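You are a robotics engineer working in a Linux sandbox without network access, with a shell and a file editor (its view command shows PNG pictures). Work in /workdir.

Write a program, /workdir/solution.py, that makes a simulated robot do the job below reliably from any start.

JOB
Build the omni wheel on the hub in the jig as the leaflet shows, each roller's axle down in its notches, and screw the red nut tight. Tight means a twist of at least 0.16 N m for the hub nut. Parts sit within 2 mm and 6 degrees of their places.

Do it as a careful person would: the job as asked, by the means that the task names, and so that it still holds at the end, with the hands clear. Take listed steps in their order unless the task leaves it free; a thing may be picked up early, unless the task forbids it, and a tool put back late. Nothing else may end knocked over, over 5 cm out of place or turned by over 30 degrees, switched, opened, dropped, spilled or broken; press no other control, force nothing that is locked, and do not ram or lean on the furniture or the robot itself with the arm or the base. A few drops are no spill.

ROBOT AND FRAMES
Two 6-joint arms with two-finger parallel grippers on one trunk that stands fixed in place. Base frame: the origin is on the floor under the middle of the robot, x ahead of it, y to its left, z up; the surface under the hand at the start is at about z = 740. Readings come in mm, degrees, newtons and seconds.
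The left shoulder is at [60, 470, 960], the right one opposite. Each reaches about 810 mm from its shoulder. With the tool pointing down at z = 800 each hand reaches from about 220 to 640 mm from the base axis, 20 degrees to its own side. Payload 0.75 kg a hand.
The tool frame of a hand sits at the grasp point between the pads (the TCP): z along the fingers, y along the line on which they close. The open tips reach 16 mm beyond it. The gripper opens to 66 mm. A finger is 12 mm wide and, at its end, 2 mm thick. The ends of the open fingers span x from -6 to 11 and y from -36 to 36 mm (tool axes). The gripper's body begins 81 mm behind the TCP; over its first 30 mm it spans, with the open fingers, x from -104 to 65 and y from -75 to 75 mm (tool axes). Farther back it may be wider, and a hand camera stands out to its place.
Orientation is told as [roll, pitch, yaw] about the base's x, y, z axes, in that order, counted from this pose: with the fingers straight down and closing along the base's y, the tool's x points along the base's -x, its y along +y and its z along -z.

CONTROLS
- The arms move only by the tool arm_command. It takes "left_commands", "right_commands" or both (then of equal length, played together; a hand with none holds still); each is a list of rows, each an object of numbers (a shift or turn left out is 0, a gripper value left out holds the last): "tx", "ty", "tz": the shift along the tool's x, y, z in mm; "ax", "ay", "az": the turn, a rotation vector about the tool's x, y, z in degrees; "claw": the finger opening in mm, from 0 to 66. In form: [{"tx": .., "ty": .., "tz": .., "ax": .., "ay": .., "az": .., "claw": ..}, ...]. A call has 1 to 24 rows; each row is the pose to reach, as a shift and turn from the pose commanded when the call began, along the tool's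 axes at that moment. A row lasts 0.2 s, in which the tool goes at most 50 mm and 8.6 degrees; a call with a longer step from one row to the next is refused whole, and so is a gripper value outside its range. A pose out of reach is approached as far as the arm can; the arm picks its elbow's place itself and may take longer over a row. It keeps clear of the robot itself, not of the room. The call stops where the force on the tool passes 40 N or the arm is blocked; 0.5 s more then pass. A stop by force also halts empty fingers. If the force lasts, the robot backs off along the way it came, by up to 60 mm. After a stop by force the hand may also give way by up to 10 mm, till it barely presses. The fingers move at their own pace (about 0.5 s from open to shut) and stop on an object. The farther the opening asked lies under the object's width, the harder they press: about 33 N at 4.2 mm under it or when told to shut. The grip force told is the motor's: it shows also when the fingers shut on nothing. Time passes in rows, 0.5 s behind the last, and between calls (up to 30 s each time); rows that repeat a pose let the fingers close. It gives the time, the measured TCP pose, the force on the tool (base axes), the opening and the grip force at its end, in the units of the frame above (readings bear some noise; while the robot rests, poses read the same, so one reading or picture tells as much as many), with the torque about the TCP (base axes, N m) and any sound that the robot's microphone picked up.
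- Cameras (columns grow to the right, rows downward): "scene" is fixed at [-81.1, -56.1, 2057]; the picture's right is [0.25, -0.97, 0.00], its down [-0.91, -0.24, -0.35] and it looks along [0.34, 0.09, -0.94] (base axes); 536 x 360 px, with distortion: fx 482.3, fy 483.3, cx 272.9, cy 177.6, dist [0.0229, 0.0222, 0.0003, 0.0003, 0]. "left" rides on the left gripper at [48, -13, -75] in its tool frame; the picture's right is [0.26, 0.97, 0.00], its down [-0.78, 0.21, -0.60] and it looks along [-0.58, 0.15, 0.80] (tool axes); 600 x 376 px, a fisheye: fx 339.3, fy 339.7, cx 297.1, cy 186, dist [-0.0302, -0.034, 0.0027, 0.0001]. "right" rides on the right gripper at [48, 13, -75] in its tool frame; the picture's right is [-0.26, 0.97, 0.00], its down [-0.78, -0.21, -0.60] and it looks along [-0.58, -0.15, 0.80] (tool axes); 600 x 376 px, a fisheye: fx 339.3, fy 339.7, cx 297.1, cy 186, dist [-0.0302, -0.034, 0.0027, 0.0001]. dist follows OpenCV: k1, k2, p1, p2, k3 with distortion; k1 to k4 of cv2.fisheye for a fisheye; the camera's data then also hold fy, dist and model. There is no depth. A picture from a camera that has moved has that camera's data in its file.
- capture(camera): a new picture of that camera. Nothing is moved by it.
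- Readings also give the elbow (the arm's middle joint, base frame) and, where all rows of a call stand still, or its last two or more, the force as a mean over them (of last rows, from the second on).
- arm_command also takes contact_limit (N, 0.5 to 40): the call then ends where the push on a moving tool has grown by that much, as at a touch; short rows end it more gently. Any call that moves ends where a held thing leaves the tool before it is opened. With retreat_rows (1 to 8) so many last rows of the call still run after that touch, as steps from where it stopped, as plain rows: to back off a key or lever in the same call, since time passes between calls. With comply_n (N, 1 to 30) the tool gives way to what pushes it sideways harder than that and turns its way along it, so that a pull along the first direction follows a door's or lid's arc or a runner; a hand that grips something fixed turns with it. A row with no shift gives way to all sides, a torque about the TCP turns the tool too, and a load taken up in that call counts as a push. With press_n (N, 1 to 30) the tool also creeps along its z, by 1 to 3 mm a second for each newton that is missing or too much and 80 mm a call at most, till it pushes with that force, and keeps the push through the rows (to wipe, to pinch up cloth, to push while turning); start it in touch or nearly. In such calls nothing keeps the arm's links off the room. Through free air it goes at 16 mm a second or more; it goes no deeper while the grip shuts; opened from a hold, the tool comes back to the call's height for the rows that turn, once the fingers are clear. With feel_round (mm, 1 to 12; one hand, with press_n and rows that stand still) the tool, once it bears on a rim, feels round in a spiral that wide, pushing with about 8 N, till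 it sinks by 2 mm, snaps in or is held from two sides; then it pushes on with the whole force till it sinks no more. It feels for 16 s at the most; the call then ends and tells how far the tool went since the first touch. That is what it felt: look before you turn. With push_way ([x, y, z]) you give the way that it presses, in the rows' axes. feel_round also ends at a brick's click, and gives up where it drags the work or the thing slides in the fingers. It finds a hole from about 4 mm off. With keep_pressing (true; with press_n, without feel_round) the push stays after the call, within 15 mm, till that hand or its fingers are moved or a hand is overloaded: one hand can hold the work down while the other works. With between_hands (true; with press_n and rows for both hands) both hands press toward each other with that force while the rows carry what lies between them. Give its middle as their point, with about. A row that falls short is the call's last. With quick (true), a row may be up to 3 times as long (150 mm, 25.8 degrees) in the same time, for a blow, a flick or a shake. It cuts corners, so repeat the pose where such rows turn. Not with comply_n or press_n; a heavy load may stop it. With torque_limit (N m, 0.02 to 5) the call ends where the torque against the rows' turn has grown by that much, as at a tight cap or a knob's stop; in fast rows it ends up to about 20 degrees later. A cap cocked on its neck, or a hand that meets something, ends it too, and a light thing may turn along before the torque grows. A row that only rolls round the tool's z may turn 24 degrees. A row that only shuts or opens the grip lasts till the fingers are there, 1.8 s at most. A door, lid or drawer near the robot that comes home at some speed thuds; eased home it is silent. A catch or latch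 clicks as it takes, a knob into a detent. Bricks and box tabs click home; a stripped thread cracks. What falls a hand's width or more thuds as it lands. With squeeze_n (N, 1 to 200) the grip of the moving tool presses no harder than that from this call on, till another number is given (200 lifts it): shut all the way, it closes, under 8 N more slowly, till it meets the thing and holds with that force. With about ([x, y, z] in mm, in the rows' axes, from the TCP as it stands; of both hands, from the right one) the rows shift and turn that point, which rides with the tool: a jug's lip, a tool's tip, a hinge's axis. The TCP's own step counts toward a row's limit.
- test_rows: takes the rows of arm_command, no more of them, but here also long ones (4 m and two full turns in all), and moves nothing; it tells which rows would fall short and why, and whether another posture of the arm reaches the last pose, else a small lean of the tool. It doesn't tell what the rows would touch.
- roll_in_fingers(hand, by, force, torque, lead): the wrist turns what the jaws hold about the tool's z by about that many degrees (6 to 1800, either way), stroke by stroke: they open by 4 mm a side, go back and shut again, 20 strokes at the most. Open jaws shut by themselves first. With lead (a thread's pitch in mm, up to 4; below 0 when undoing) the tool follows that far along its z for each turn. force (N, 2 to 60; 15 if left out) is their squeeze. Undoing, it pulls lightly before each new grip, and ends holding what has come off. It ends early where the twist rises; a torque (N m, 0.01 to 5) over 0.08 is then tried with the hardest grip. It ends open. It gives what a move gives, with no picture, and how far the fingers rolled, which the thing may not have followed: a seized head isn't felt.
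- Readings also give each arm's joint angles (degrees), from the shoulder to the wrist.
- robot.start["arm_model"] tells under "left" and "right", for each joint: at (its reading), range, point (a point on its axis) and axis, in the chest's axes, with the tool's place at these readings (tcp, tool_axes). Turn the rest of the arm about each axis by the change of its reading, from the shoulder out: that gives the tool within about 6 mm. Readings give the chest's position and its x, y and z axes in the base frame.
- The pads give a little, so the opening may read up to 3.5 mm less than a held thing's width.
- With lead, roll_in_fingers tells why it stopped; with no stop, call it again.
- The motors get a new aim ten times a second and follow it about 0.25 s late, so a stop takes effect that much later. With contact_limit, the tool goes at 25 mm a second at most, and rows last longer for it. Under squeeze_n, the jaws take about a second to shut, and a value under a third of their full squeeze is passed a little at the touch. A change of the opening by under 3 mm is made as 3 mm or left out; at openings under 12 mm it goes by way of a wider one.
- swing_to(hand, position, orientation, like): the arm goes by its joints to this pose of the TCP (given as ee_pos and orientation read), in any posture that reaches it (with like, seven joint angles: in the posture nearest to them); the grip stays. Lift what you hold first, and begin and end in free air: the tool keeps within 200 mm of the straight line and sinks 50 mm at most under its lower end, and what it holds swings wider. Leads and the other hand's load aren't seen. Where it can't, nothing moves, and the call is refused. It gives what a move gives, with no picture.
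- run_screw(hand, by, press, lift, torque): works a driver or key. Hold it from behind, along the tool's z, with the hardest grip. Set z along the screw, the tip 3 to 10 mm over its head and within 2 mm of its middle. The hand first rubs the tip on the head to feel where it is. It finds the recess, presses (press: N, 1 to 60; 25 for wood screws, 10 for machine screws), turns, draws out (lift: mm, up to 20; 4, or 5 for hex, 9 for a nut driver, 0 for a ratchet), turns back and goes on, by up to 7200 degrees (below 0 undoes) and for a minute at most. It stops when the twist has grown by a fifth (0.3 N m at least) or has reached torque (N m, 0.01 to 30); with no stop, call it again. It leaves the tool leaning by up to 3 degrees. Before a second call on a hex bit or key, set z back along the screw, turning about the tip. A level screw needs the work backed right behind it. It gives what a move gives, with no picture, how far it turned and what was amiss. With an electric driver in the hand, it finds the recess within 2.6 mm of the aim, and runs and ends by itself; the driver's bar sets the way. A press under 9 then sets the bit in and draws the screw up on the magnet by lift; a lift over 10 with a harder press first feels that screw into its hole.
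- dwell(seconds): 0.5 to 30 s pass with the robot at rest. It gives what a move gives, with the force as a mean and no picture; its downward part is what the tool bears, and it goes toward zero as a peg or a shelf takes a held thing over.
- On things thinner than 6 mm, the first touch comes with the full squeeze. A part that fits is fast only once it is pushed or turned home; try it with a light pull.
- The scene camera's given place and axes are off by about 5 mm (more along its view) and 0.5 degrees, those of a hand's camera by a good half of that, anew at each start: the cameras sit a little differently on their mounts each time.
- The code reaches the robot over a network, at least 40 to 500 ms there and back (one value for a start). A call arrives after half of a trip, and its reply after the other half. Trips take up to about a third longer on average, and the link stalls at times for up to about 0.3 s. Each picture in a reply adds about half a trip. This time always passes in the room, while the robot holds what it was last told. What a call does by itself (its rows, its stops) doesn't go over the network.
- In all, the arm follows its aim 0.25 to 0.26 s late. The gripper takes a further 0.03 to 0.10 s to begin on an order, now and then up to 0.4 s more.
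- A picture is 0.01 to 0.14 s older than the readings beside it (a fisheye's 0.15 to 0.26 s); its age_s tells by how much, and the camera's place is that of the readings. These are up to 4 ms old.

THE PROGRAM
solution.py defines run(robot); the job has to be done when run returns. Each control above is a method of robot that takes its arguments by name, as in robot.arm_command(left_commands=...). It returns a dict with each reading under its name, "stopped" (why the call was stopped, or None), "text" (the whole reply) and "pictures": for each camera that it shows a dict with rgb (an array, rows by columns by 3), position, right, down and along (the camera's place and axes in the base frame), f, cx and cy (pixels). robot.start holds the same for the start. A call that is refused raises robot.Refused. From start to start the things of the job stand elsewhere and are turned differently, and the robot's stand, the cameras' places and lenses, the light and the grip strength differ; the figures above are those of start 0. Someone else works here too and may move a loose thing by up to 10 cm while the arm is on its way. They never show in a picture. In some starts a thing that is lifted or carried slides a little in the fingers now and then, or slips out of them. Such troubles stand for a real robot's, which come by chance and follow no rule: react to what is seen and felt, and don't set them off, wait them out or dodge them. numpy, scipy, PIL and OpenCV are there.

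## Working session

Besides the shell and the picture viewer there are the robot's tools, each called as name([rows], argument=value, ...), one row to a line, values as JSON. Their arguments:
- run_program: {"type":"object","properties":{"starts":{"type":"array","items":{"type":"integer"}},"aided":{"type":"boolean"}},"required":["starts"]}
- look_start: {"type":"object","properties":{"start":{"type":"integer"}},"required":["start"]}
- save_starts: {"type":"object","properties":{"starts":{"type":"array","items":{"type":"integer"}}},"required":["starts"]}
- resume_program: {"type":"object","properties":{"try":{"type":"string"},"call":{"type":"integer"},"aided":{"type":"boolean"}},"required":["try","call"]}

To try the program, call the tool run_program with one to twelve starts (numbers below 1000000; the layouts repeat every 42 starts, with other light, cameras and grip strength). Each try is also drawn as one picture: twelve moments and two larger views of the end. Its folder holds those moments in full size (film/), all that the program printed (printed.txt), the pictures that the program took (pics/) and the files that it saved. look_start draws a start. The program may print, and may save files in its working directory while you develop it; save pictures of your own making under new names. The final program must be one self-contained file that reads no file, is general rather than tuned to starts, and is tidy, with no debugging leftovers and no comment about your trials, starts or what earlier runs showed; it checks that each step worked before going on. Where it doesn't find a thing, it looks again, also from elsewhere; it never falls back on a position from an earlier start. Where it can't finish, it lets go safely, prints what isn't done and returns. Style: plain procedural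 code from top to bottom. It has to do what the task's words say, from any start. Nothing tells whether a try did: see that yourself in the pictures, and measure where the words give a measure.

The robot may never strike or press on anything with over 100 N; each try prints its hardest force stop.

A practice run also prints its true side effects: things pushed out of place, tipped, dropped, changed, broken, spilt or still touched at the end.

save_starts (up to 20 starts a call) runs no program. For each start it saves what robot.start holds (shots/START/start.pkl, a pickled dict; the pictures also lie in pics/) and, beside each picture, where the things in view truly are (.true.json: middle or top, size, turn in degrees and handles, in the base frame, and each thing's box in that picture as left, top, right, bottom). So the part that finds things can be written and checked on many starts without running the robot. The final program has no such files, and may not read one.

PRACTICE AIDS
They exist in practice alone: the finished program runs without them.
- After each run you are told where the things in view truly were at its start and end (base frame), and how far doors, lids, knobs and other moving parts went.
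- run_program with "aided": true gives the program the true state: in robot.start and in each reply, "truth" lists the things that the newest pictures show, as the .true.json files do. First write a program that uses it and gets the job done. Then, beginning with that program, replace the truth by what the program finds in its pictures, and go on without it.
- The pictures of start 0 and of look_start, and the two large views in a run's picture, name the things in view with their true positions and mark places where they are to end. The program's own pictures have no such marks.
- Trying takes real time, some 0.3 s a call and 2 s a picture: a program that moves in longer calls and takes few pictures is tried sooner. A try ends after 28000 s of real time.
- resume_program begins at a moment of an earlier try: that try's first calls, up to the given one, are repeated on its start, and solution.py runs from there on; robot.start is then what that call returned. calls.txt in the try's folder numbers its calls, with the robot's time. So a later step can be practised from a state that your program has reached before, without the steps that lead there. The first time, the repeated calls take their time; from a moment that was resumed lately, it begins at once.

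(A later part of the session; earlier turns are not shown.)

View /workdir/v/a.png

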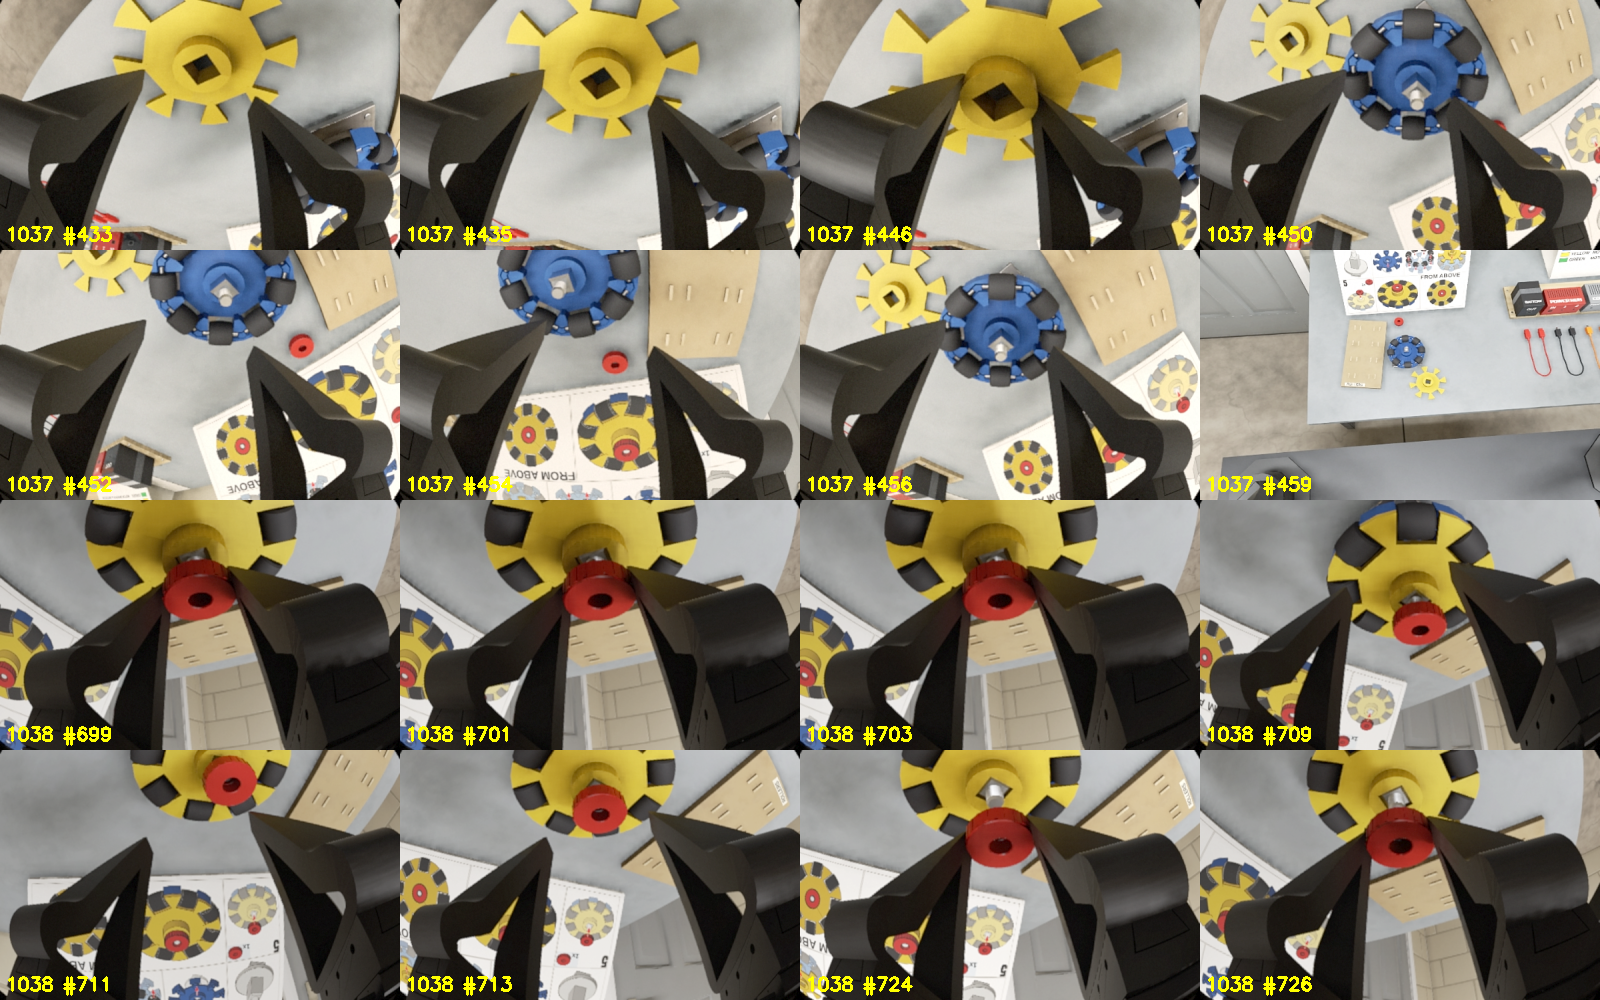

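```bash
cd /workdir && cp solution.py final_051.py && head -5 extra_047.py > extra.py && cat extra.py && python3 mk.py 0 13 && python3 -c "import solution"
```

```text
_sr=seat_roller
def seat_roller(roller,plan):
    D.seat=plan.seat.pose
    try: return _sr(roller,plan)
    finally: D.seat=None
```

run_program(starts=[1040,1041,1042,1043,1044,1045,1046,1047,1048,1049,3033,3034])

```text
start 1040: the program ran to its end; ended at 920 s after 672 calls; force stops 0; side effects: none; picture: runs/052_start1040/film.png
truly, at the start (base frame, mm): notched plate middle [389.0, -143.0, 747.0], turned 176.0 degrees; star plate middle [533.0, -104.0, 748.0], turned -97.0 degrees; rubber roller middle [577.0, 70.0, 752.0], turned -61.0 degrees; rubber roller middle [344.0, 4.0, 752.0], turned -67.0 degrees; rubber roller middle [504.0, 354.0, 752.0], turned 105.0 degrees; rubber roller middle [603.0, 149.0, 752.0], turned -120.0 degrees; rubber roller middle [450.0, 373.0, 752.0], turned -170.0 degrees; rubber roller middle [603.0, 317.0, 761.0], turned -91.0 degrees; rubber roller middle [320.0, 159.0, 752.0], turned 95.0 degrees; rubber roller middle [393.0, 362.0, 752.0], turned 6.0 degrees; hub nut middle [383.0, 130.0, 747.0], turned 88.0 degrees; wheel hub middle [490.0, 80.0, 782.0], turned -90.0 degrees; parts board middle [480.0, 255.0, 746.0], turned -90.0 degrees; red lead middle [443.0, -365.0, 743.0]; red plug middle [536.0, -341.0, 746.0], turned -90.0 degrees
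truly, at the end (base frame, mm): notched plate middle [490.0, 80.0, 779.0], turned -88.0 degrees; star plate middle [490.0, 80.0, 795.0], turned 2.0 degrees; rubber roller middle [441.0, 77.0, 784.0], turned -178.0 degrees; rubber roller middle [457.0, 43.0, 784.0], turned -132.0 degrees; rubber roller middle [454.0, 114.0, 784.0], turned 138.0 degrees; rubber roller middle [540.0, 82.0, 784.0], turned -178.0 degrees; rubber roller middle [488.0, 130.0, 784.0], turned -88.0 degrees; rubber roller middle [527.0, 46.0, 784.0], turned 137.0 degrees; rubber roller middle [492.0, 30.0, 784.0], turned 93.0 degrees; rubber roller middle [524.0, 117.0, 784.0], turned 47.0 degrees; hub nut middle [490.0, 80.0, 812.0], turned 142.0 degrees; black lead middle [438.0, -470.0, 743.0]; red lead middle [443.0, -365.0, 743.0]; black plug middle [537.0, -494.0, 746.0], turned -90.0 degrees
ck 1 call 22 t 50
ck 2 call 101 t 189
ck 3 call 141 t 230
ck 4 call 179 t 272
ck 5 call 224 t 319
ck 6 call 256 t 351
ck 7 call 300 t 392
ck 8 call 338 t 424
ck 9 call 389 t 472
ck 10 call 439 t 517
ck 11 call 486 t 588
ck 12 call 670 t 912
ck 13 call 672 t 920

start 1041: the program ran to its end; ended at 902 s after 640 calls; force stops 0; side effects: none; picture: runs/052_start1041/film.png
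truly, at the start (base frame, mm): notched plate middle [330.0, -247.0, 747.0], turned -173.0 degrees; star plate middle [499.0, -260.0, 748.0], turned 98.0 degrees; rubber roller middle [470.0, 219.0, 752.0], turned -76.0 degrees; rubber roller middle [547.0, 213.0, 752.0], turned -150.0 degrees; rubber roller middle [552.0, -23.0, 752.0], turned -117.0 degrees; rubber roller middle [275.0, 121.0, 752.0], turned 57.0 degrees; rubber roller middle [271.0, -14.0, 752.0], turned -47.0 degrees; rubber roller middle [417.0, 134.0, 762.0], turned -33.0 degrees; rubber roller middle [570.0, -96.0, 752.0], turned 168.0 degrees; rubber roller middle [460.0, -144.0, 752.0], turned -127.0 degrees; hub nut middle [355.0, -46.0, 747.0], turned 70.0 degrees; wheel hub middle [440.0, -70.0, 782.0], turned -90.0 degrees; parts board middle [448.0, 99.0, 746.0], turned -93.0 degrees; red plug middle [486.0, -491.0, 746.0], turned -90.0 degrees; red lead middle [393.0, -515.0, 743.0]; leaflet middle [724.0, -5.0, 873.0], turned -87.0 degrees
truly, at the end (base frame, mm): notched plate middle [440.0, -70.0, 779.0], turned 179.0 degrees; star plate middle [440.0, -70.0, 795.0], turned 89.0 degrees; rubber roller middle [442.0, -19.0, 784.0], turned -91.0 degrees; rubber roller middle [406.0, -34.0, 784.0], turned 134.0 degrees; rubber roller middle [477.0, -36.0, 784.0], turned -136.0 degrees; rubber roller middle [440.0, -119.0, 784.0], turned 89.0 degrees; rubber roller middle [475.0, -105.0, 784.0], turned -46.0 degrees; rubber roller middle [391.0, -68.0, 784.0], turned 179.0 degrees; rubber roller middle [490.0, -70.0, 784.0], turned 179.0 degrees; rubber roller middle [404.0, -104.0, 784.0], turned -136.0 degrees; hub nut middle [440.0, -70.0, 812.0], turned -102.0 degrees;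 black lead middle [388.0, -620.0, 743.0]; red lead middle [393.0, -515.0, 743.0]; black plug middle [487.0, -596.0, 746.0], turned -90.0 degrees; black plug middle [487.0, -644.0, 746.0], turned -90.0 degrees; red plug middle [486.0, -539.0, 746.0], turned -90.0 degrees
ck 1 call 22 t 52
ck 2 call 68 t 111
ck 3 call 115 t 163
ck 4 call 156 t 200
ck 5 call 197 t 254
ck 6 call 234 t 300
ck 7 call 279 t 352
ck 8 call 318 t 397
ck 9 call 354 t 434
ck 10 call 390 t 472
ck 11 call 459 t 542
ck 12 call 637 t 887
ck 13 call 640 t 902

start 1042: the program ran to its end; ended at 1031 s after 656 calls; force stops 0; side effects: none; picture: runs/052_start1042/film.png
truly, at the start (base frame, mm): notched plate middle [422.0, -134.0, 747.0], turned -82.0 degrees; star plate middle [580.0, -80.0, 748.0], turned 178.0 degrees; rubber roller middle [639.0, 408.0, 752.0], turned 129.0 degrees; rubber roller middle [450.0, 199.0, 752.0], turned 171.0 degrees; rubber roller middle [361.0, 29.0, 752.0], turned -3.0 degrees; rubber roller middle [568.0, 135.0, 752.0], turned 175.0 degrees; rubber roller middle [305.0, 295.0, 752.0], turned -5.0 degrees; rubber roller middle [368.0, 185.0, 752.0], turned 39.0 degrees; rubber roller middle [584.0, 81.0, 752.0], turned 127.0 degrees; rubber roller middle [327.0, 396.0, 752.0], turned -84.0 degrees; hub nut middle [377.0, 130.0, 747.0], turned -103.0 degrees; parts board middle [480.0, 305.0, 746.0], turned -90.0 degrees; wheel hub middle [490.0, 130.0, 782.0], turned -90.0 degrees; red lead middle [443.0, -315.0, 743.0]; red plug middle [536.0, -291.0, 746.0], turned -90.0 degrees; red plug middle [536.0, -339.0, 746.0], turned -90.0 degrees
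truly, at the end (base frame, mm): notched plate middle [490.0, 130.0, 779.0], turned 0.0 degrees; star plate middle [490.0, 130.0, 795.0], turned 180.0 degrees; rubber roller middle [540.0, 129.0, 784.0], turned 0.0 degrees; rubber roller middle [490.0, 80.0, 784.0], turned -90.0 degrees; rubber roller middle [455.0, 94.0, 784.0], turned 44.0 degrees; rubber roller middle [490.0, 180.0, 784.0], turned 90.0 degrees; rubber roller middle [440.0, 131.0, 784.0], turned 0.0 degrees; rubber roller middle [525.0, 165.0, 784.0], turned 45.0 degrees; rubber roller middle [455.0, 165.0, 784.0], turned 135.0 degrees; rubber roller middle [524.0, 94.0, 784.0], turned 135.0 degrees; hub nut middle [490.0, 130.0, 812.0], turned 25.0 degrees; black lead middle [438.0, -420.0, 743.0]
ck 1 call 22 t 53
ck 2 call 73 t 148
ck 3 call 112 t 194
ck 4 call 147 t 243
ck 5 call 206 t 319
ck 6 call 240 t 358
ck 7 call 280 t 433
ck 8 call 342 t 525
ck 9 call 375 t 560
ck 10 call 426 t 612
ck 11 call 501 t 723
ck 12 call 654 t 1023
ck 13 call 656 t 1031

start 1043: the program ran to its end; ended at 1161 s after 879 calls; force stops 0; side effects: none; picture: runs/052_start1043/film.png
truly, at the start (base frame, mm): notched plate middle [347.0, -241.0, 747.0], turned 18.0 degrees; star plate middle [537.0, -139.0, 748.0], turned -91.0 degrees; rubber roller middle [316.0, 11.0, 752.0], turned 70.0 degrees; rubber roller middle [372.0, 310.0, 752.0], turned 151.0 degrees; rubber roller middle [276.0, -105.0, 752.0], turned -102.0 degrees; rubber roller middle [571.0, 59.0, 752.0], turned 89.0 degrees; rubber roller middle [565.0, 119.0, 752.0], turned 127.0 degrees; rubber roller middle [528.0, 6.0, 752.0], turned 97.0 degrees; rubber roller middle [456.0, 313.0, 752.0], turned -180.0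 degrees; rubber roller middle [301.0, 86.0, 752.0], turned 105.0 degrees; hub nut middle [429.0, -70.0, 747.0], turned 104.0 degrees; wheel hub middle [440.0, 30.0, 782.0], turned -90.0 degrees; parts board middle [430.0, 205.0, 746.0], turned -90.0 degrees; red lead middle [393.0, -415.0, 743.0]; red plug middle [486.0, -391.0, 746.0], turned -90.0 degrees
truly, at the end (base frame, mm): notched plate middle [440.0, 30.0, 779.0], turned -92.0 degrees; star plate middle [440.0, 30.0, 795.0], turned -91.0 degrees; rubber roller middle [476.0, 64.0, 784.0], turned 43.0 degrees; rubber roller middle [390.0, 32.0, 784.0], turned -2.0 degrees; rubber roller middle [438.0, -19.0, 784.0], turned -91.0 degrees; rubber roller middle [489.0, 30.0, 784.0], turned -2.0 degrees; rubber roller middle [405.0, 67.0, 784.0], turned 134.0 degrees; rubber roller middle [474.0, -6.0, 784.0], turned 134.0 degrees; rubber roller middle [442.0, 80.0, 784.0], turned -92.0 degrees; rubber roller middle [403.0, -3.0, 784.0], turned 43.0 degrees; hub nut middle [440.0, 30.0, 812.0], turned -95.0 degrees; black lead middle [388.0, -520.0, 743.0]; red lead middle [393.0, -415.0, 743.0]; black plug middle [487.0, -544.0, 746.0], turned -90.0 degrees; black plug middle [487.0, -496.0, 746.0], turned -90.0 degrees; red plug middle [486.0, -439.0, 746.0], turned -90.0 degrees
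ck 1 call 22 t 51
ck 2 call 119 t 185
ck 3 call 156 t 235
ck 4 call 188 t 270
ck 5 call 240 t 323
ck 6 call 289 t 378
ck 7 call 369 t 461
ck 8 call 402 t 494
ck 9 call 449 t 549
ck 10 call 493 t 602
ck 11 call 563 t 673
ck 12 call 877 t 1152
ck 13 call 879 t 1161

start 1044: the program ran to its end; ended at 1017 s after 697 calls; force stops 0; side effects: none; picture: runs/052_start1044/film.png
truly, at the start (base frame, mm): notched plate middle [329.0, -275.0, 747.0], turned -70.0 degrees; star plate middle [506.0, -323.0, 748.0], turned 71.0 degrees; rubber roller middle [473.0, 210.0, 752.0], turned -174.0 degrees; rubber roller middle [265.0, 26.0, 752.0], turned -29.0 degrees; rubber roller middle [538.0, -66.0, 752.0], turned -61.0 degrees; rubber roller middle [389.0, 208.0, 752.0], turned 73.0 degrees; rubber roller middle [636.0, 216.0, 752.0], turned -44.0 degrees; rubber roller middle [519.0, 12.0, 752.0], turned 144.0 degrees; rubber roller middle [275.0, -146.0, 752.0], turned 21.0 degrees; rubber roller middle [321.0, -17.0, 752.0], turned -116.0 degrees; hub nut middle [340.0, -100.0, 747.0], turned -42.0 degrees; wheel hub middle [440.0, -70.0, 782.0], turned -90.0 degrees; parts board middle [430.0, 105.0, 746.0], turned -90.0 degrees; leaflet middle [708.0, -56.0, 873.0], turned -93.0 degrees; red plug middle [487.0, -491.0, 746.0], turned -90.0 degrees; red lead middle [393.0, -515.0, 743.0]
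truly, at the end (base frame, mm): notched plate middle [440.0, -70.0, 779.0], turned -89.0 degrees; star plate middle [440.0, -70.0, 795.0], turned 91.0 degrees; rubber roller middle [475.0, -35.0, 784.0], turned -134.0 degrees; rubber roller middle [390.0, -71.0, 784.0], turned 1.0 degrees; rubber roller middle [490.0, -69.0, 784.0], turned 1.0 degrees; rubber roller middle [404.0, -36.0, 784.0], turned -44.0 degrees; rubber roller middle [476.0, -104.0, 784.0], turned -44.0 degrees; rubber roller middle [438.0, -20.0, 784.0], turned -89.0 degrees; rubber roller middle [442.0, -120.0, 784.0], turned -89.0 degrees; rubber roller middle [405.0, -105.0, 784.0], turned 46.0 degrees; hub nut middle [440.0, -70.0, 812.0], turned 75.0 degrees; black lead middle [389.0, -620.0, 743.0]; red lead middle [393.0, -515.0, 743.0]; black plug middle [487.0, -596.0, 746.0], turned -90.0 degrees; black plug middle [487.0, -644.0, 746.0], turned -90.0 degrees; red plug middle [487.0, -539.0, 746.0], turned -90.0 degrees
ck 1 call 22 t 52
ck 2 call 143 t 234
ck 3 call 179 t 270
ck 4 call 223 t 322
ck 5 call 260 t 363
ck 6 call 311 t 428
ck 7 call 344 t 463
ck 8 call 382 t 509
ck 9 call 423 t 561
ck 10 call 489 t 659
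ck 11 call 533 t 709
ck 12 call 694 t 1002
ck 13 call 697 t 1017

start 1045: the program ran to its end; ended at 1104 s after 601 calls; force stops 0; side effects: none; picture: runs/052_start1045/film.png
truly, at the start (base frame, mm): notched plate middle [243.0, 55.0, 747.0], turned -99.0 degrees; star plate middle [396.0, -210.0, 748.0], turned 74.0 degrees; rubber roller middle [620.0, 288.0, 752.0], turned -71.0 degrees; rubber roller middle [470.0, 132.0, 752.0], turned 175.0 degrees; rubber roller middle [310.0, 372.0, 752.0], turned -35.0 degrees; rubber roller middle [263.0, 157.0, 752.0], turned 6.0 degrees; rubber roller middle [463.0, -17.0, 752.0], turned -125.0 degrees; rubber roller middle [266.0, 254.0, 761.0], turned 122.0 degrees; rubber roller middle [393.0, 290.0, 761.0], turned -123.0 degrees; rubber roller middle [381.0, -56.0, 752.0], turned 33.0 degrees; hub nut middle [211.0, 165.0, 747.0], turned 59.0 degrees; wheel hub middle [390.0, 80.0, 782.0], turned -90.0 degrees; parts board middle [380.0, 255.0, 746.0], turned -90.0 degrees; leaflet middle [678.0, -28.0, 873.0], turned -83.0 degrees
truly, at the end (base frame, mm): notched plate middle [390.0, 80.0, 779.0], turned 0.0 degrees; star plate middle [390.0, 80.0, 795.0], turned -180.0 degrees; rubber roller middle [425.0, 45.0, 784.0], turned 135.0 degrees; rubber roller middle [440.0, 80.0, 784.0], turned 180.0 degrees; rubber roller middle [355.0, 115.0, 784.0], turned 135.0 degrees; rubber roller middle [391.0, 130.0, 784.0], turned 90.0 degrees; rubber roller middle [389.0, 30.0, 784.0], turned -90.0 degrees; rubber roller middle [355.0, 45.0, 784.0], turned 44.0 degrees; rubber roller middle [340.0, 81.0, 784.0], turned 180.0 degrees; rubber roller middle [426.0, 115.0, 784.0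], turned 45.0 degrees; hub nut middle [390.0, 80.0, 812.0], turned -49.0 degrees; black lead middle [338.0, -470.0, 743.0]; black plug middle [437.0, -494.0, 746.0], turned -90.0 degrees; red lead middle [343.0, -365.0, 743.0]; black plug middle [437.0, -446.0, 746.0], turned -90.0 degrees; red plug middle [436.0, -389.0, 746.0], turned -90.0 degrees
ck 1 call 22 t 60
ck 2 call 70 t 152
ck 3 call 104 t 206
ck 4 call 141 t 272
ck 5 call 180 t 343
ck 6 call 211 t 386
ck 7 call 246 t 432
ck 8 call 287 t 486
ck 9 call 323 t 533
ck 10 call 372 t 599
ck 11 call 416 t 678
ck 12 call 599 t 1094
ck 13 call 601 t 1104

start 1046: the program ran to its end; ended at 1104 s after 712 calls; force stops 0; side effects: none; picture: runs/052_start1046/film.png
truly, at the start (base frame, mm): notched plate middle [357.0, -230.0, 747.0], turned -109.0 degrees; star plate middle [523.0, -215.0, 748.0], turned -78.0 degrees; rubber roller middle [257.0, 100.0, 752.0], turned -48.0 degrees; rubber roller middle [258.0, 226.0, 752.0], turned -65.0 degrees; rubber roller middle [352.0, -32.0, 752.0], turned 50.0 degrees; rubber roller middle [472.0, 197.0, 752.0], turned -158.0 degrees; rubber roller middle [462.0, 97.0, 761.0], turned -111.0 degrees; rubber roller middle [342.0, 217.0, 752.0], turned 62.0 degrees; rubber roller middle [347.0, 138.0, 761.0], turned 78.0 degrees; rubber roller middle [289.0, -81.0, 752.0], turned -135.0 degrees; hub nut middle [522.0, -19.0, 747.0], turned 135.0 degrees; parts board middle [430.0, 105.0, 746.0], turned -90.0 degrees; wheel hub middle [440.0, -70.0, 782.0], turned -90.0 degrees
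truly, at the end (base frame, mm): notched plate middle [440.0, -70.0, 779.0], turned -91.0 degrees; star plate middle [440.0, -70.0, 795.0], turned -90.0 degrees; rubber roller middle [475.0, -35.0, 784.0], turned 44.0 degrees; rubber roller middle [475.0, -106.0, 784.0], turned 134.0 degrees; rubber roller middle [404.0, -104.0, 784.0], turned -136.0 degrees; rubber roller middle [405.0, -35.0, 784.0], turned 134.0 degrees; rubber roller middle [440.0, -20.0, 784.0], turned -91.0 degrees; rubber roller middle [391.0, -69.0, 784.0], turned 180.0 degrees; rubber roller middle [439.0, -120.0, 784.0], turned -91.0 degrees; rubber roller middle [490.0, -71.0, 784.0], turned 180.0 degrees; hub nut middle [440.0, -70.0, 812.0], turned -96.0 degrees; black lead middle [389.0, -620.0, 743.0]; red lead middle [393.0, -515.0, 743.0]; black plug middle [487.0, -596.0, 746.0], turned -90.0 degrees; red plug middle [487.0, -539.0, 746.0], turned -90.0 degrees; black plug middle [487.0, -644.0, 746.0], turned -90.0 degrees
ck 1 call 22 t 54
ck 2 call 72 t 115
ck 3 call 110 t 164
ck 4 call 143 t 202
ck 5 call 178 t 242
ck 6 call 214 t 284
ck 7 call 254 t 348
ck 8 call 305 t 400
ck 9 call 372 t 511
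ck 10 call 441 t 622
ck 11 call 531 t 726
ck 12 call 709 t 1088
ck 13 call 712 t 1104

start 1047: the program ran to its end; ended at 1048 s after 678 calls; force stops 0; side effects: none; picture: runs/052_start1047/film.png
truly, at the start (base frame, mm): notched plate middle [340.0, -261.0, 747.0], turned 113.0 degrees; star plate middle [539.0, -218.0, 748.0], turned -157.0 degrees; rubber roller middle [307.0, 149.0, 754.0], turned 17.0 degrees; rubber roller middle [384.0, 221.0, 761.0], turned 139.0 degrees; rubber roller middle [347.0, 96.0, 752.0], turned -135.0 degrees; rubber roller middle [517.0, 292.0, 752.0], turned 62.0 degrees; rubber roller middle [294.0, -87.0, 752.0], turned -87.0 degrees; rubber roller middle [514.0, 224.0, 761.0], turned -125.0 degrees; rubber roller middle [582.0, 310.0, 752.0], turned 40.0 degrees; rubber roller middle [524.0, 102.0, 752.0], turned 163.0 degrees; hub nut middle [386.0, -65.0, 747.0], turned -45.0 degrees; wheel hub middle [440.0, 30.0, 782.0], turned -90.0 degrees; parts board middle [399.0, 221.0, 746.0], turned -94.0 degrees; red lead middle [393.0, -415.0, 743.0]; red plug middle [487.0, -391.0, 746.0], turned -90.0 degrees
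truly, at the end (base frame, mm): notched plate middle [440.0, 30.0, 779.0], turned -178.0 degrees; star plate middle [440.0, 30.0, 795.0], turned -88.0 degrees; rubber roller middle [490.0, 32.0, 784.0], turned 2.0 degrees; rubber roller middle [406.0, -6.0, 784.0], turned 47.0 degrees; rubber roller middle [476.0, -4.0, 784.0], turned 137.0 degrees; rubber roller middle [403.0, 64.0, 784.0], turned -43.0 degrees; rubber roller middle [441.0, -19.0, 784.0], turned -88.0 degrees; rubber roller middle [438.0, 80.0, 784.0], turned -88.0 degrees; rubber roller middle [473.0, 67.0, 784.0], turned 47.0 degrees; rubber roller middle [390.0, 28.0, 784.0], turned -177.0 degrees; hub nut middle [440.0, 30.0, 812.0], turned 17.0 degrees; black lead middle [389.0, -520.0, 743.0]; red lead middle [393.0, -415.0, 743.0]; black plug middle [487.0, -544.0, 746.0], turned -90.0 degrees; black plug middle [487.0, -496.0, 746.0], turned -90.0 degrees; red plug middle [487.0, -439.0, 746.0], turned -90.0 degrees
ck 1 call 22 t 55
ck 2 call 67 t 119
ck 3 call 104 t 180
ck 4 call 139 t 224
ck 5 call 180 t 274
ck 6 call 230 t 328
ck 7 call 263 t 372
ck 8 call 318 t 444
ck 9 call 354 t 493
ck 10 call 388 t 531
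ck 11 call 436 t 604
ck 12 call 676 t 1039
ck 13 call 678 t 1048

start 1048: the program ran to its end; ended at 1008 s after 653 calls; force stops 0; side effects: none; picture: runs/052_start1048/film.png
truly, at the start (base frame, mm): notched plate middle [403.0, -116.0, 747.0], turned 13.0 degrees; star plate middle [552.0, -148.0, 748.0], turned 0.0 degrees; rubber roller middle [404.0, 167.0, 752.0], turned 174.0 degrees; rubber roller middle [372.0, 12.0, 752.0], turned 90.0 degrees; rubber roller middle [369.0, 221.0, 752.0], turned -136.0 degrees; rubber roller middle [695.0, 416.0, 752.0], turned -89.0 degrees; rubber roller middle [595.0, 358.0, 761.0], turned 119.0 degrees; rubber roller middle [490.0, 223.0, 752.0], turned 80.0 degrees; rubber roller middle [503.0, 417.0, 752.0], turned 128.0 degrees; rubber roller middle [338.0, 132.0, 752.0], turned 2.0 degrees; hub nut middle [583.0, 173.0, 747.0], turned -41.0 degrees; wheel hub middle [490.0, 130.0, 782.0], turned -90.0 degrees; parts board middle [480.0, 305.0, 746.0], turned -90.0 degrees; red lead middle [443.0, -315.0, 743.0]; red plug middle [536.0, -291.0, 746.0], turned -90.0 degrees; leaflet middle [766.0, 107.0, 873.0], turned -88.0 degrees
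truly, at the end (base frame, mm): notched plate middle [490.0, 130.0, 779.0], turned -2.0 degrees; star plate middle [490.0, 130.0, 795.0], turned 88.0 degrees; rubber roller middle [526.0, 164.0, 784.0], turned -137.0 degrees; rubber roller middle [489.0, 80.0, 784.0], turned 89.0 degrees; rubber roller middle [491.0, 180.0, 784.0], turned -93.0 degrees; rubber roller middle [540.0, 129.0, 784.0], turned 178.0 degrees; rubber roller middle [441.0, 131.0, 784.0], turned -2.0 degrees; rubber roller middle [524.0, 94.0, 784.0], turned -47.0 degrees; rubber roller middle [457.0, 166.0, 784.0], turned 133.0 degrees; rubber roller middle [454.0, 95.0, 784.0], turned 43.0 degrees; hub nut middle [490.0, 130.0, 812.0], turned 16.0 degrees; black lead middle [438.0, -420.0, 743.0]
ck 1 call 22 t 52
ck 2 call 69 t 130
ck 3 call 131 t 218
ck 4 call 167 t 264
ck 5 call 203 t 308
ck 6 call 249 t 358
ck 7 call 283 t 399
ck 8 call 318 t 439
ck 9 call 366 t 492
ck 10 call 413 t 554
ck 11 call 484 t 673
ck 12 call 651 t 1000
ck 13 call 653 t 1008

start 1049: the program ran to its end; ended at 1457 s after 982 calls; force stops 0; side effects: none; picture: runs/052_start1049/film.png
truly, at the start (base frame, mm): notched plate middle [383.0, -204.0, 747.0], turned -100.0 degrees; star plate middle [546.0, -206.0, 748.0], turned -97.0 degrees; rubber roller middle [310.0, 150.0, 752.0], turned -39.0 degrees; rubber roller middle [418.0, 45.0, 752.0], turned -101.0 degrees; rubber roller middle [324.0, 260.0, 752.0], turned 130.0 degrees; rubber roller middle [570.0, -28.0, 752.0], turned -140.0 degrees; rubber roller middle [519.0, 148.0, 761.0], turned -90.0 degrees; rubber roller middle [317.0, 95.0, 752.0], turned 85.0 degrees; rubber roller middle [579.0, -98.0, 752.0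], turned -114.0 degrees; rubber roller middle [318.0, -35.0, 752.0], turned -86.0 degrees; hub nut middle [389.0, -83.0, 747.0], turned 174.0 degrees; wheel hub middle [490.0, -20.0, 782.0], turned -90.0 degrees; parts board middle [480.0, 155.0, 746.0], turned -90.0 degrees; red lead middle [443.0, -465.0, 743.0]; red plug middle [537.0, -441.0, 746.0], turned -90.0 degrees; red plug middle [537.0, -489.0, 746.0], turned -90.0 degrees
truly, at the end (base frame, mm): notched plate middle [490.0, -20.0, 779.0], turned -1.0 degrees; star plate middle [490.0, -20.0, 795.0], turned -91.0 degrees; rubber roller middle [526.0, 14.0, 784.0], turned 44.0 degrees; rubber roller middle [540.0, -22.0, 784.0], turned -1.0 degrees; rubber roller middle [440.0, -20.0, 784.0], turned -1.0 degrees; rubber roller middle [525.0, -56.0, 784.0], turned 135.0 degrees; rubber roller middle [456.0, 16.0, 784.0], turned 134.0 degrees; rubber roller middle [491.0, 29.0, 784.0], turned 89.0 degrees; rubber roller middle [455.0, -55.0, 784.0], turned 44.0 degrees; rubber roller middle [490.0, -70.0, 784.0], turned -91.0 degrees; hub nut middle [490.0, -20.0, 812.0], turned 154.0 degrees; black lead middle [439.0, -570.0, 743.0]; red lead middle [443.0, -465.0, 743.0]; black plug middle [537.0, -594.0, 746.0], turned -90.0 degrees; black plug middle [537.0, -546.0, 746.0], turned -90.0 degrees; red plug middle [537.0, -489.0, 746.0], turned -90.0 degrees
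ck 1 call 22 t 57
ck 2 call 97 t 189
ck 3 call 160 t 267
ck 4 call 226 t 368
ck 5 call 367 t 493
ck 6 call 400 t 531
ck 7 call 439 t 588
ck 8 call 490 t 682
ck 9 call 532 t 740
ck 10 call 604 t 921
ck 11 call 668 t 991
ck 12 call 980 t 1449
ck 13 call 982 t 1457

start 3033: the program ran to its end; ended at 1451 s after 942 calls; force stops 0; side effects: none; picture: runs/052_start3033/film.png
truly, at the start (base frame, mm): notched plate middle [376.0, -243.0, 747.0], turned -118.0 degrees; star plate middle [549.0, -228.0, 748.0], turned 18.0 degrees; rubber roller middle [378.0, -89.0, 752.0], turned 143.0 degrees; rubber roller middle [636.0, 29.0, 752.0], turned -84.0 degrees; rubber roller middle [466.0, 68.0, 752.0], turned 88.0 degrees; rubber roller middle [422.0, 267.0, 752.0], turned 147.0 degrees; rubber roller middle [445.0, -128.0, 752.0], turned -3.0 degrees; rubber roller middle [621.0, 3.0, 752.0], turned 24.0 degrees; rubber roller middle [641.0, 266.0, 752.0], turned 129.0 degrees; rubber roller middle [335.0, 131.0, 752.0], turned 56.0 degrees; hub nut middle [399.0, -5.0, 747.0], turned 151.0 degrees; wheel hub middle [490.0, -20.0, 782.0], turned -90.0 degrees; parts board middle [515.0, 144.0, 746.0], turned -91.0 degrees; red lead middle [443.0, -465.0, 743.0]
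truly, at the end (base frame, mm): notched plate middle [490.0, -20.0, 779.0], turned 177.0 degrees; star plate middle [490.0, -20.0, 795.0], turned -2.0 degrees; rubber roller middle [526.0, 14.0, 784.0], turned -138.0 degrees; rubber roller middle [523.0, -57.0, 784.0], turned 133.0 degrees; rubber roller middle [457.0, 17.0, 784.0], turned 132.0 degrees; rubber roller middle [440.0, -17.0, 784.0], turned -2.0 degrees; rubber roller middle [487.0, -70.0, 784.0], turned -92.0 degrees; rubber roller middle [453.0, -54.0, 784.0], turned 42.0 degrees; rubber roller middle [492.0, 30.0, 784.0], turned 87.0 degrees; rubber roller middle [540.0, -23.0, 784.0], turned -3.0 degrees; hub nut middle [490.0, -20.0, 812.0], turned -160.0 degrees; black lead middle [438.0, -570.0, 743.0]; red lead middle [443.0, -465.0, 743.0]
ck 1 call 22 t 53
ck 2 call 145 t 289
ck 3 call 187 t 337
ck 4 call 245 t 409
ck 5 call 310 t 499
ck 6 call 349 t 553
ck 7 call 392 t 613
ck 8 call 436 t 665
ck 9 call 562 t 824
ck 10 call 597 t 875
ck 11 call 642 t 941
ck 12 call 940 t 1442
ck 13 call 942 t 1451

start 3034: the program ran to its end; ended at 1237 s after 638 calls; force stops 0; side effects: none; picture: runs/052_start3034/film.png
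truly, at the start (base frame, mm): notched plate middle [503.0, -152.0, 747.0], turned 147.0 degrees; star plate middle [357.0, 114.0, 748.0], turned 3.0 degrees; rubber roller middle [533.0, 419.0, 752.0], turned 165.0 degrees; rubber roller middle [615.0, 417.0, 752.0], turned 93.0 degrees; rubber roller middle [481.0, 14.0, 752.0], turned 4.0 degrees; rubber roller middle [458.0, 422.0, 752.0], turned -93.0 degrees; rubber roller middle [468.0, 370.0, 761.0], turned -19.0 degrees; rubber roller middle [361.0, 354.0, 752.0], turned -156.0 degrees; rubber roller middle [442.0, 214.0, 752.0], turned -6.0 degrees; rubber roller middle [570.0, 115.0, 752.0], turned 61.0 degrees; wheel hub middle [490.0, 130.0, 782.0], turned -90.0 degrees; parts board middle [512.0, 313.0, 746.0], turned -92.0 degrees; red lead middle [443.0, -315.0, 743.0]; red plug middle [537.0, -339.0, 746.0], turned -90.0 degrees
truly, at the end (base frame, mm): notched plate middle [490.0, 130.0, 779.0], turned 91.0 degrees; star plate middle [357.0, 114.0, 748.0], turned 3.0 degrees; rubber roller middle [488.0, 181.0, 784.0], turned 91.0 degrees; rubber roller middle [490.0, 80.0, 784.0], turned 91.0 degrees; rubber roller middle [540.0, 132.0, 784.0], turned 0.0 degrees; rubber roller middle [525.0, 95.0, 784.0], turned 136.0 degrees; rubber roller middle [524.0, 166.0, 784.0], turned -134.0 degrees; rubber roller middle [454.0, 165.0, 784.0], turned -44.0 degrees; rubber roller middle [439.0, 130.0, 784.0], turned 1.0 degrees; rubber roller middle [631.0, 69.0, 755.0], turned 59.0 degrees; hub nut middle [578.0, 172.0, 747.0], turned -141.0 degrees; red plug middle [537.0, -291.0, 746.0], turned -90.0 degrees; red plug middle [537.0, -339.0, 746.0], turned -90.0 degrees; black plug middle [537.0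, -396.0, 746.0], turned -90.0 degrees; black plug middle [537.0, -444.0, 746.0], turned -90.0 degrees; red lead middle [443.0, -315.0, 743.0]
ck 1 call 22 t 55
ck 2 call 219 t 345
ck 3 call 266 t 408
ck 4 call 310 t 456
ck 5 call 356 t 507
ck 6 call 391 t 545
ck 7 call 425 t 588
ck 8 call 461 t 627
ck 9 call 496 t 673
Traceback (most recent call last):
  File "solution.py", line 1921, in dev_run
    try: body(Rob(robot))
         ~~~~^^^^^^^^^^^^
  File "solution.py", line 1934, in body
    steps[k]();checkpoint(k+1)
    ~~~~~~~~^^
  File "solution.py", line 1787, in mount_roller
    bring(ROLLER, empty, seat_roller)
    ~~~~~^^^^^^^^^^^^^^^^^^^^^^^^^^^^
  File "solution.py", line 1625, in bring
    raise Trouble("the %s would not go into place" % model.name)
<run_path>.Trouble: the roller would not go into place
```

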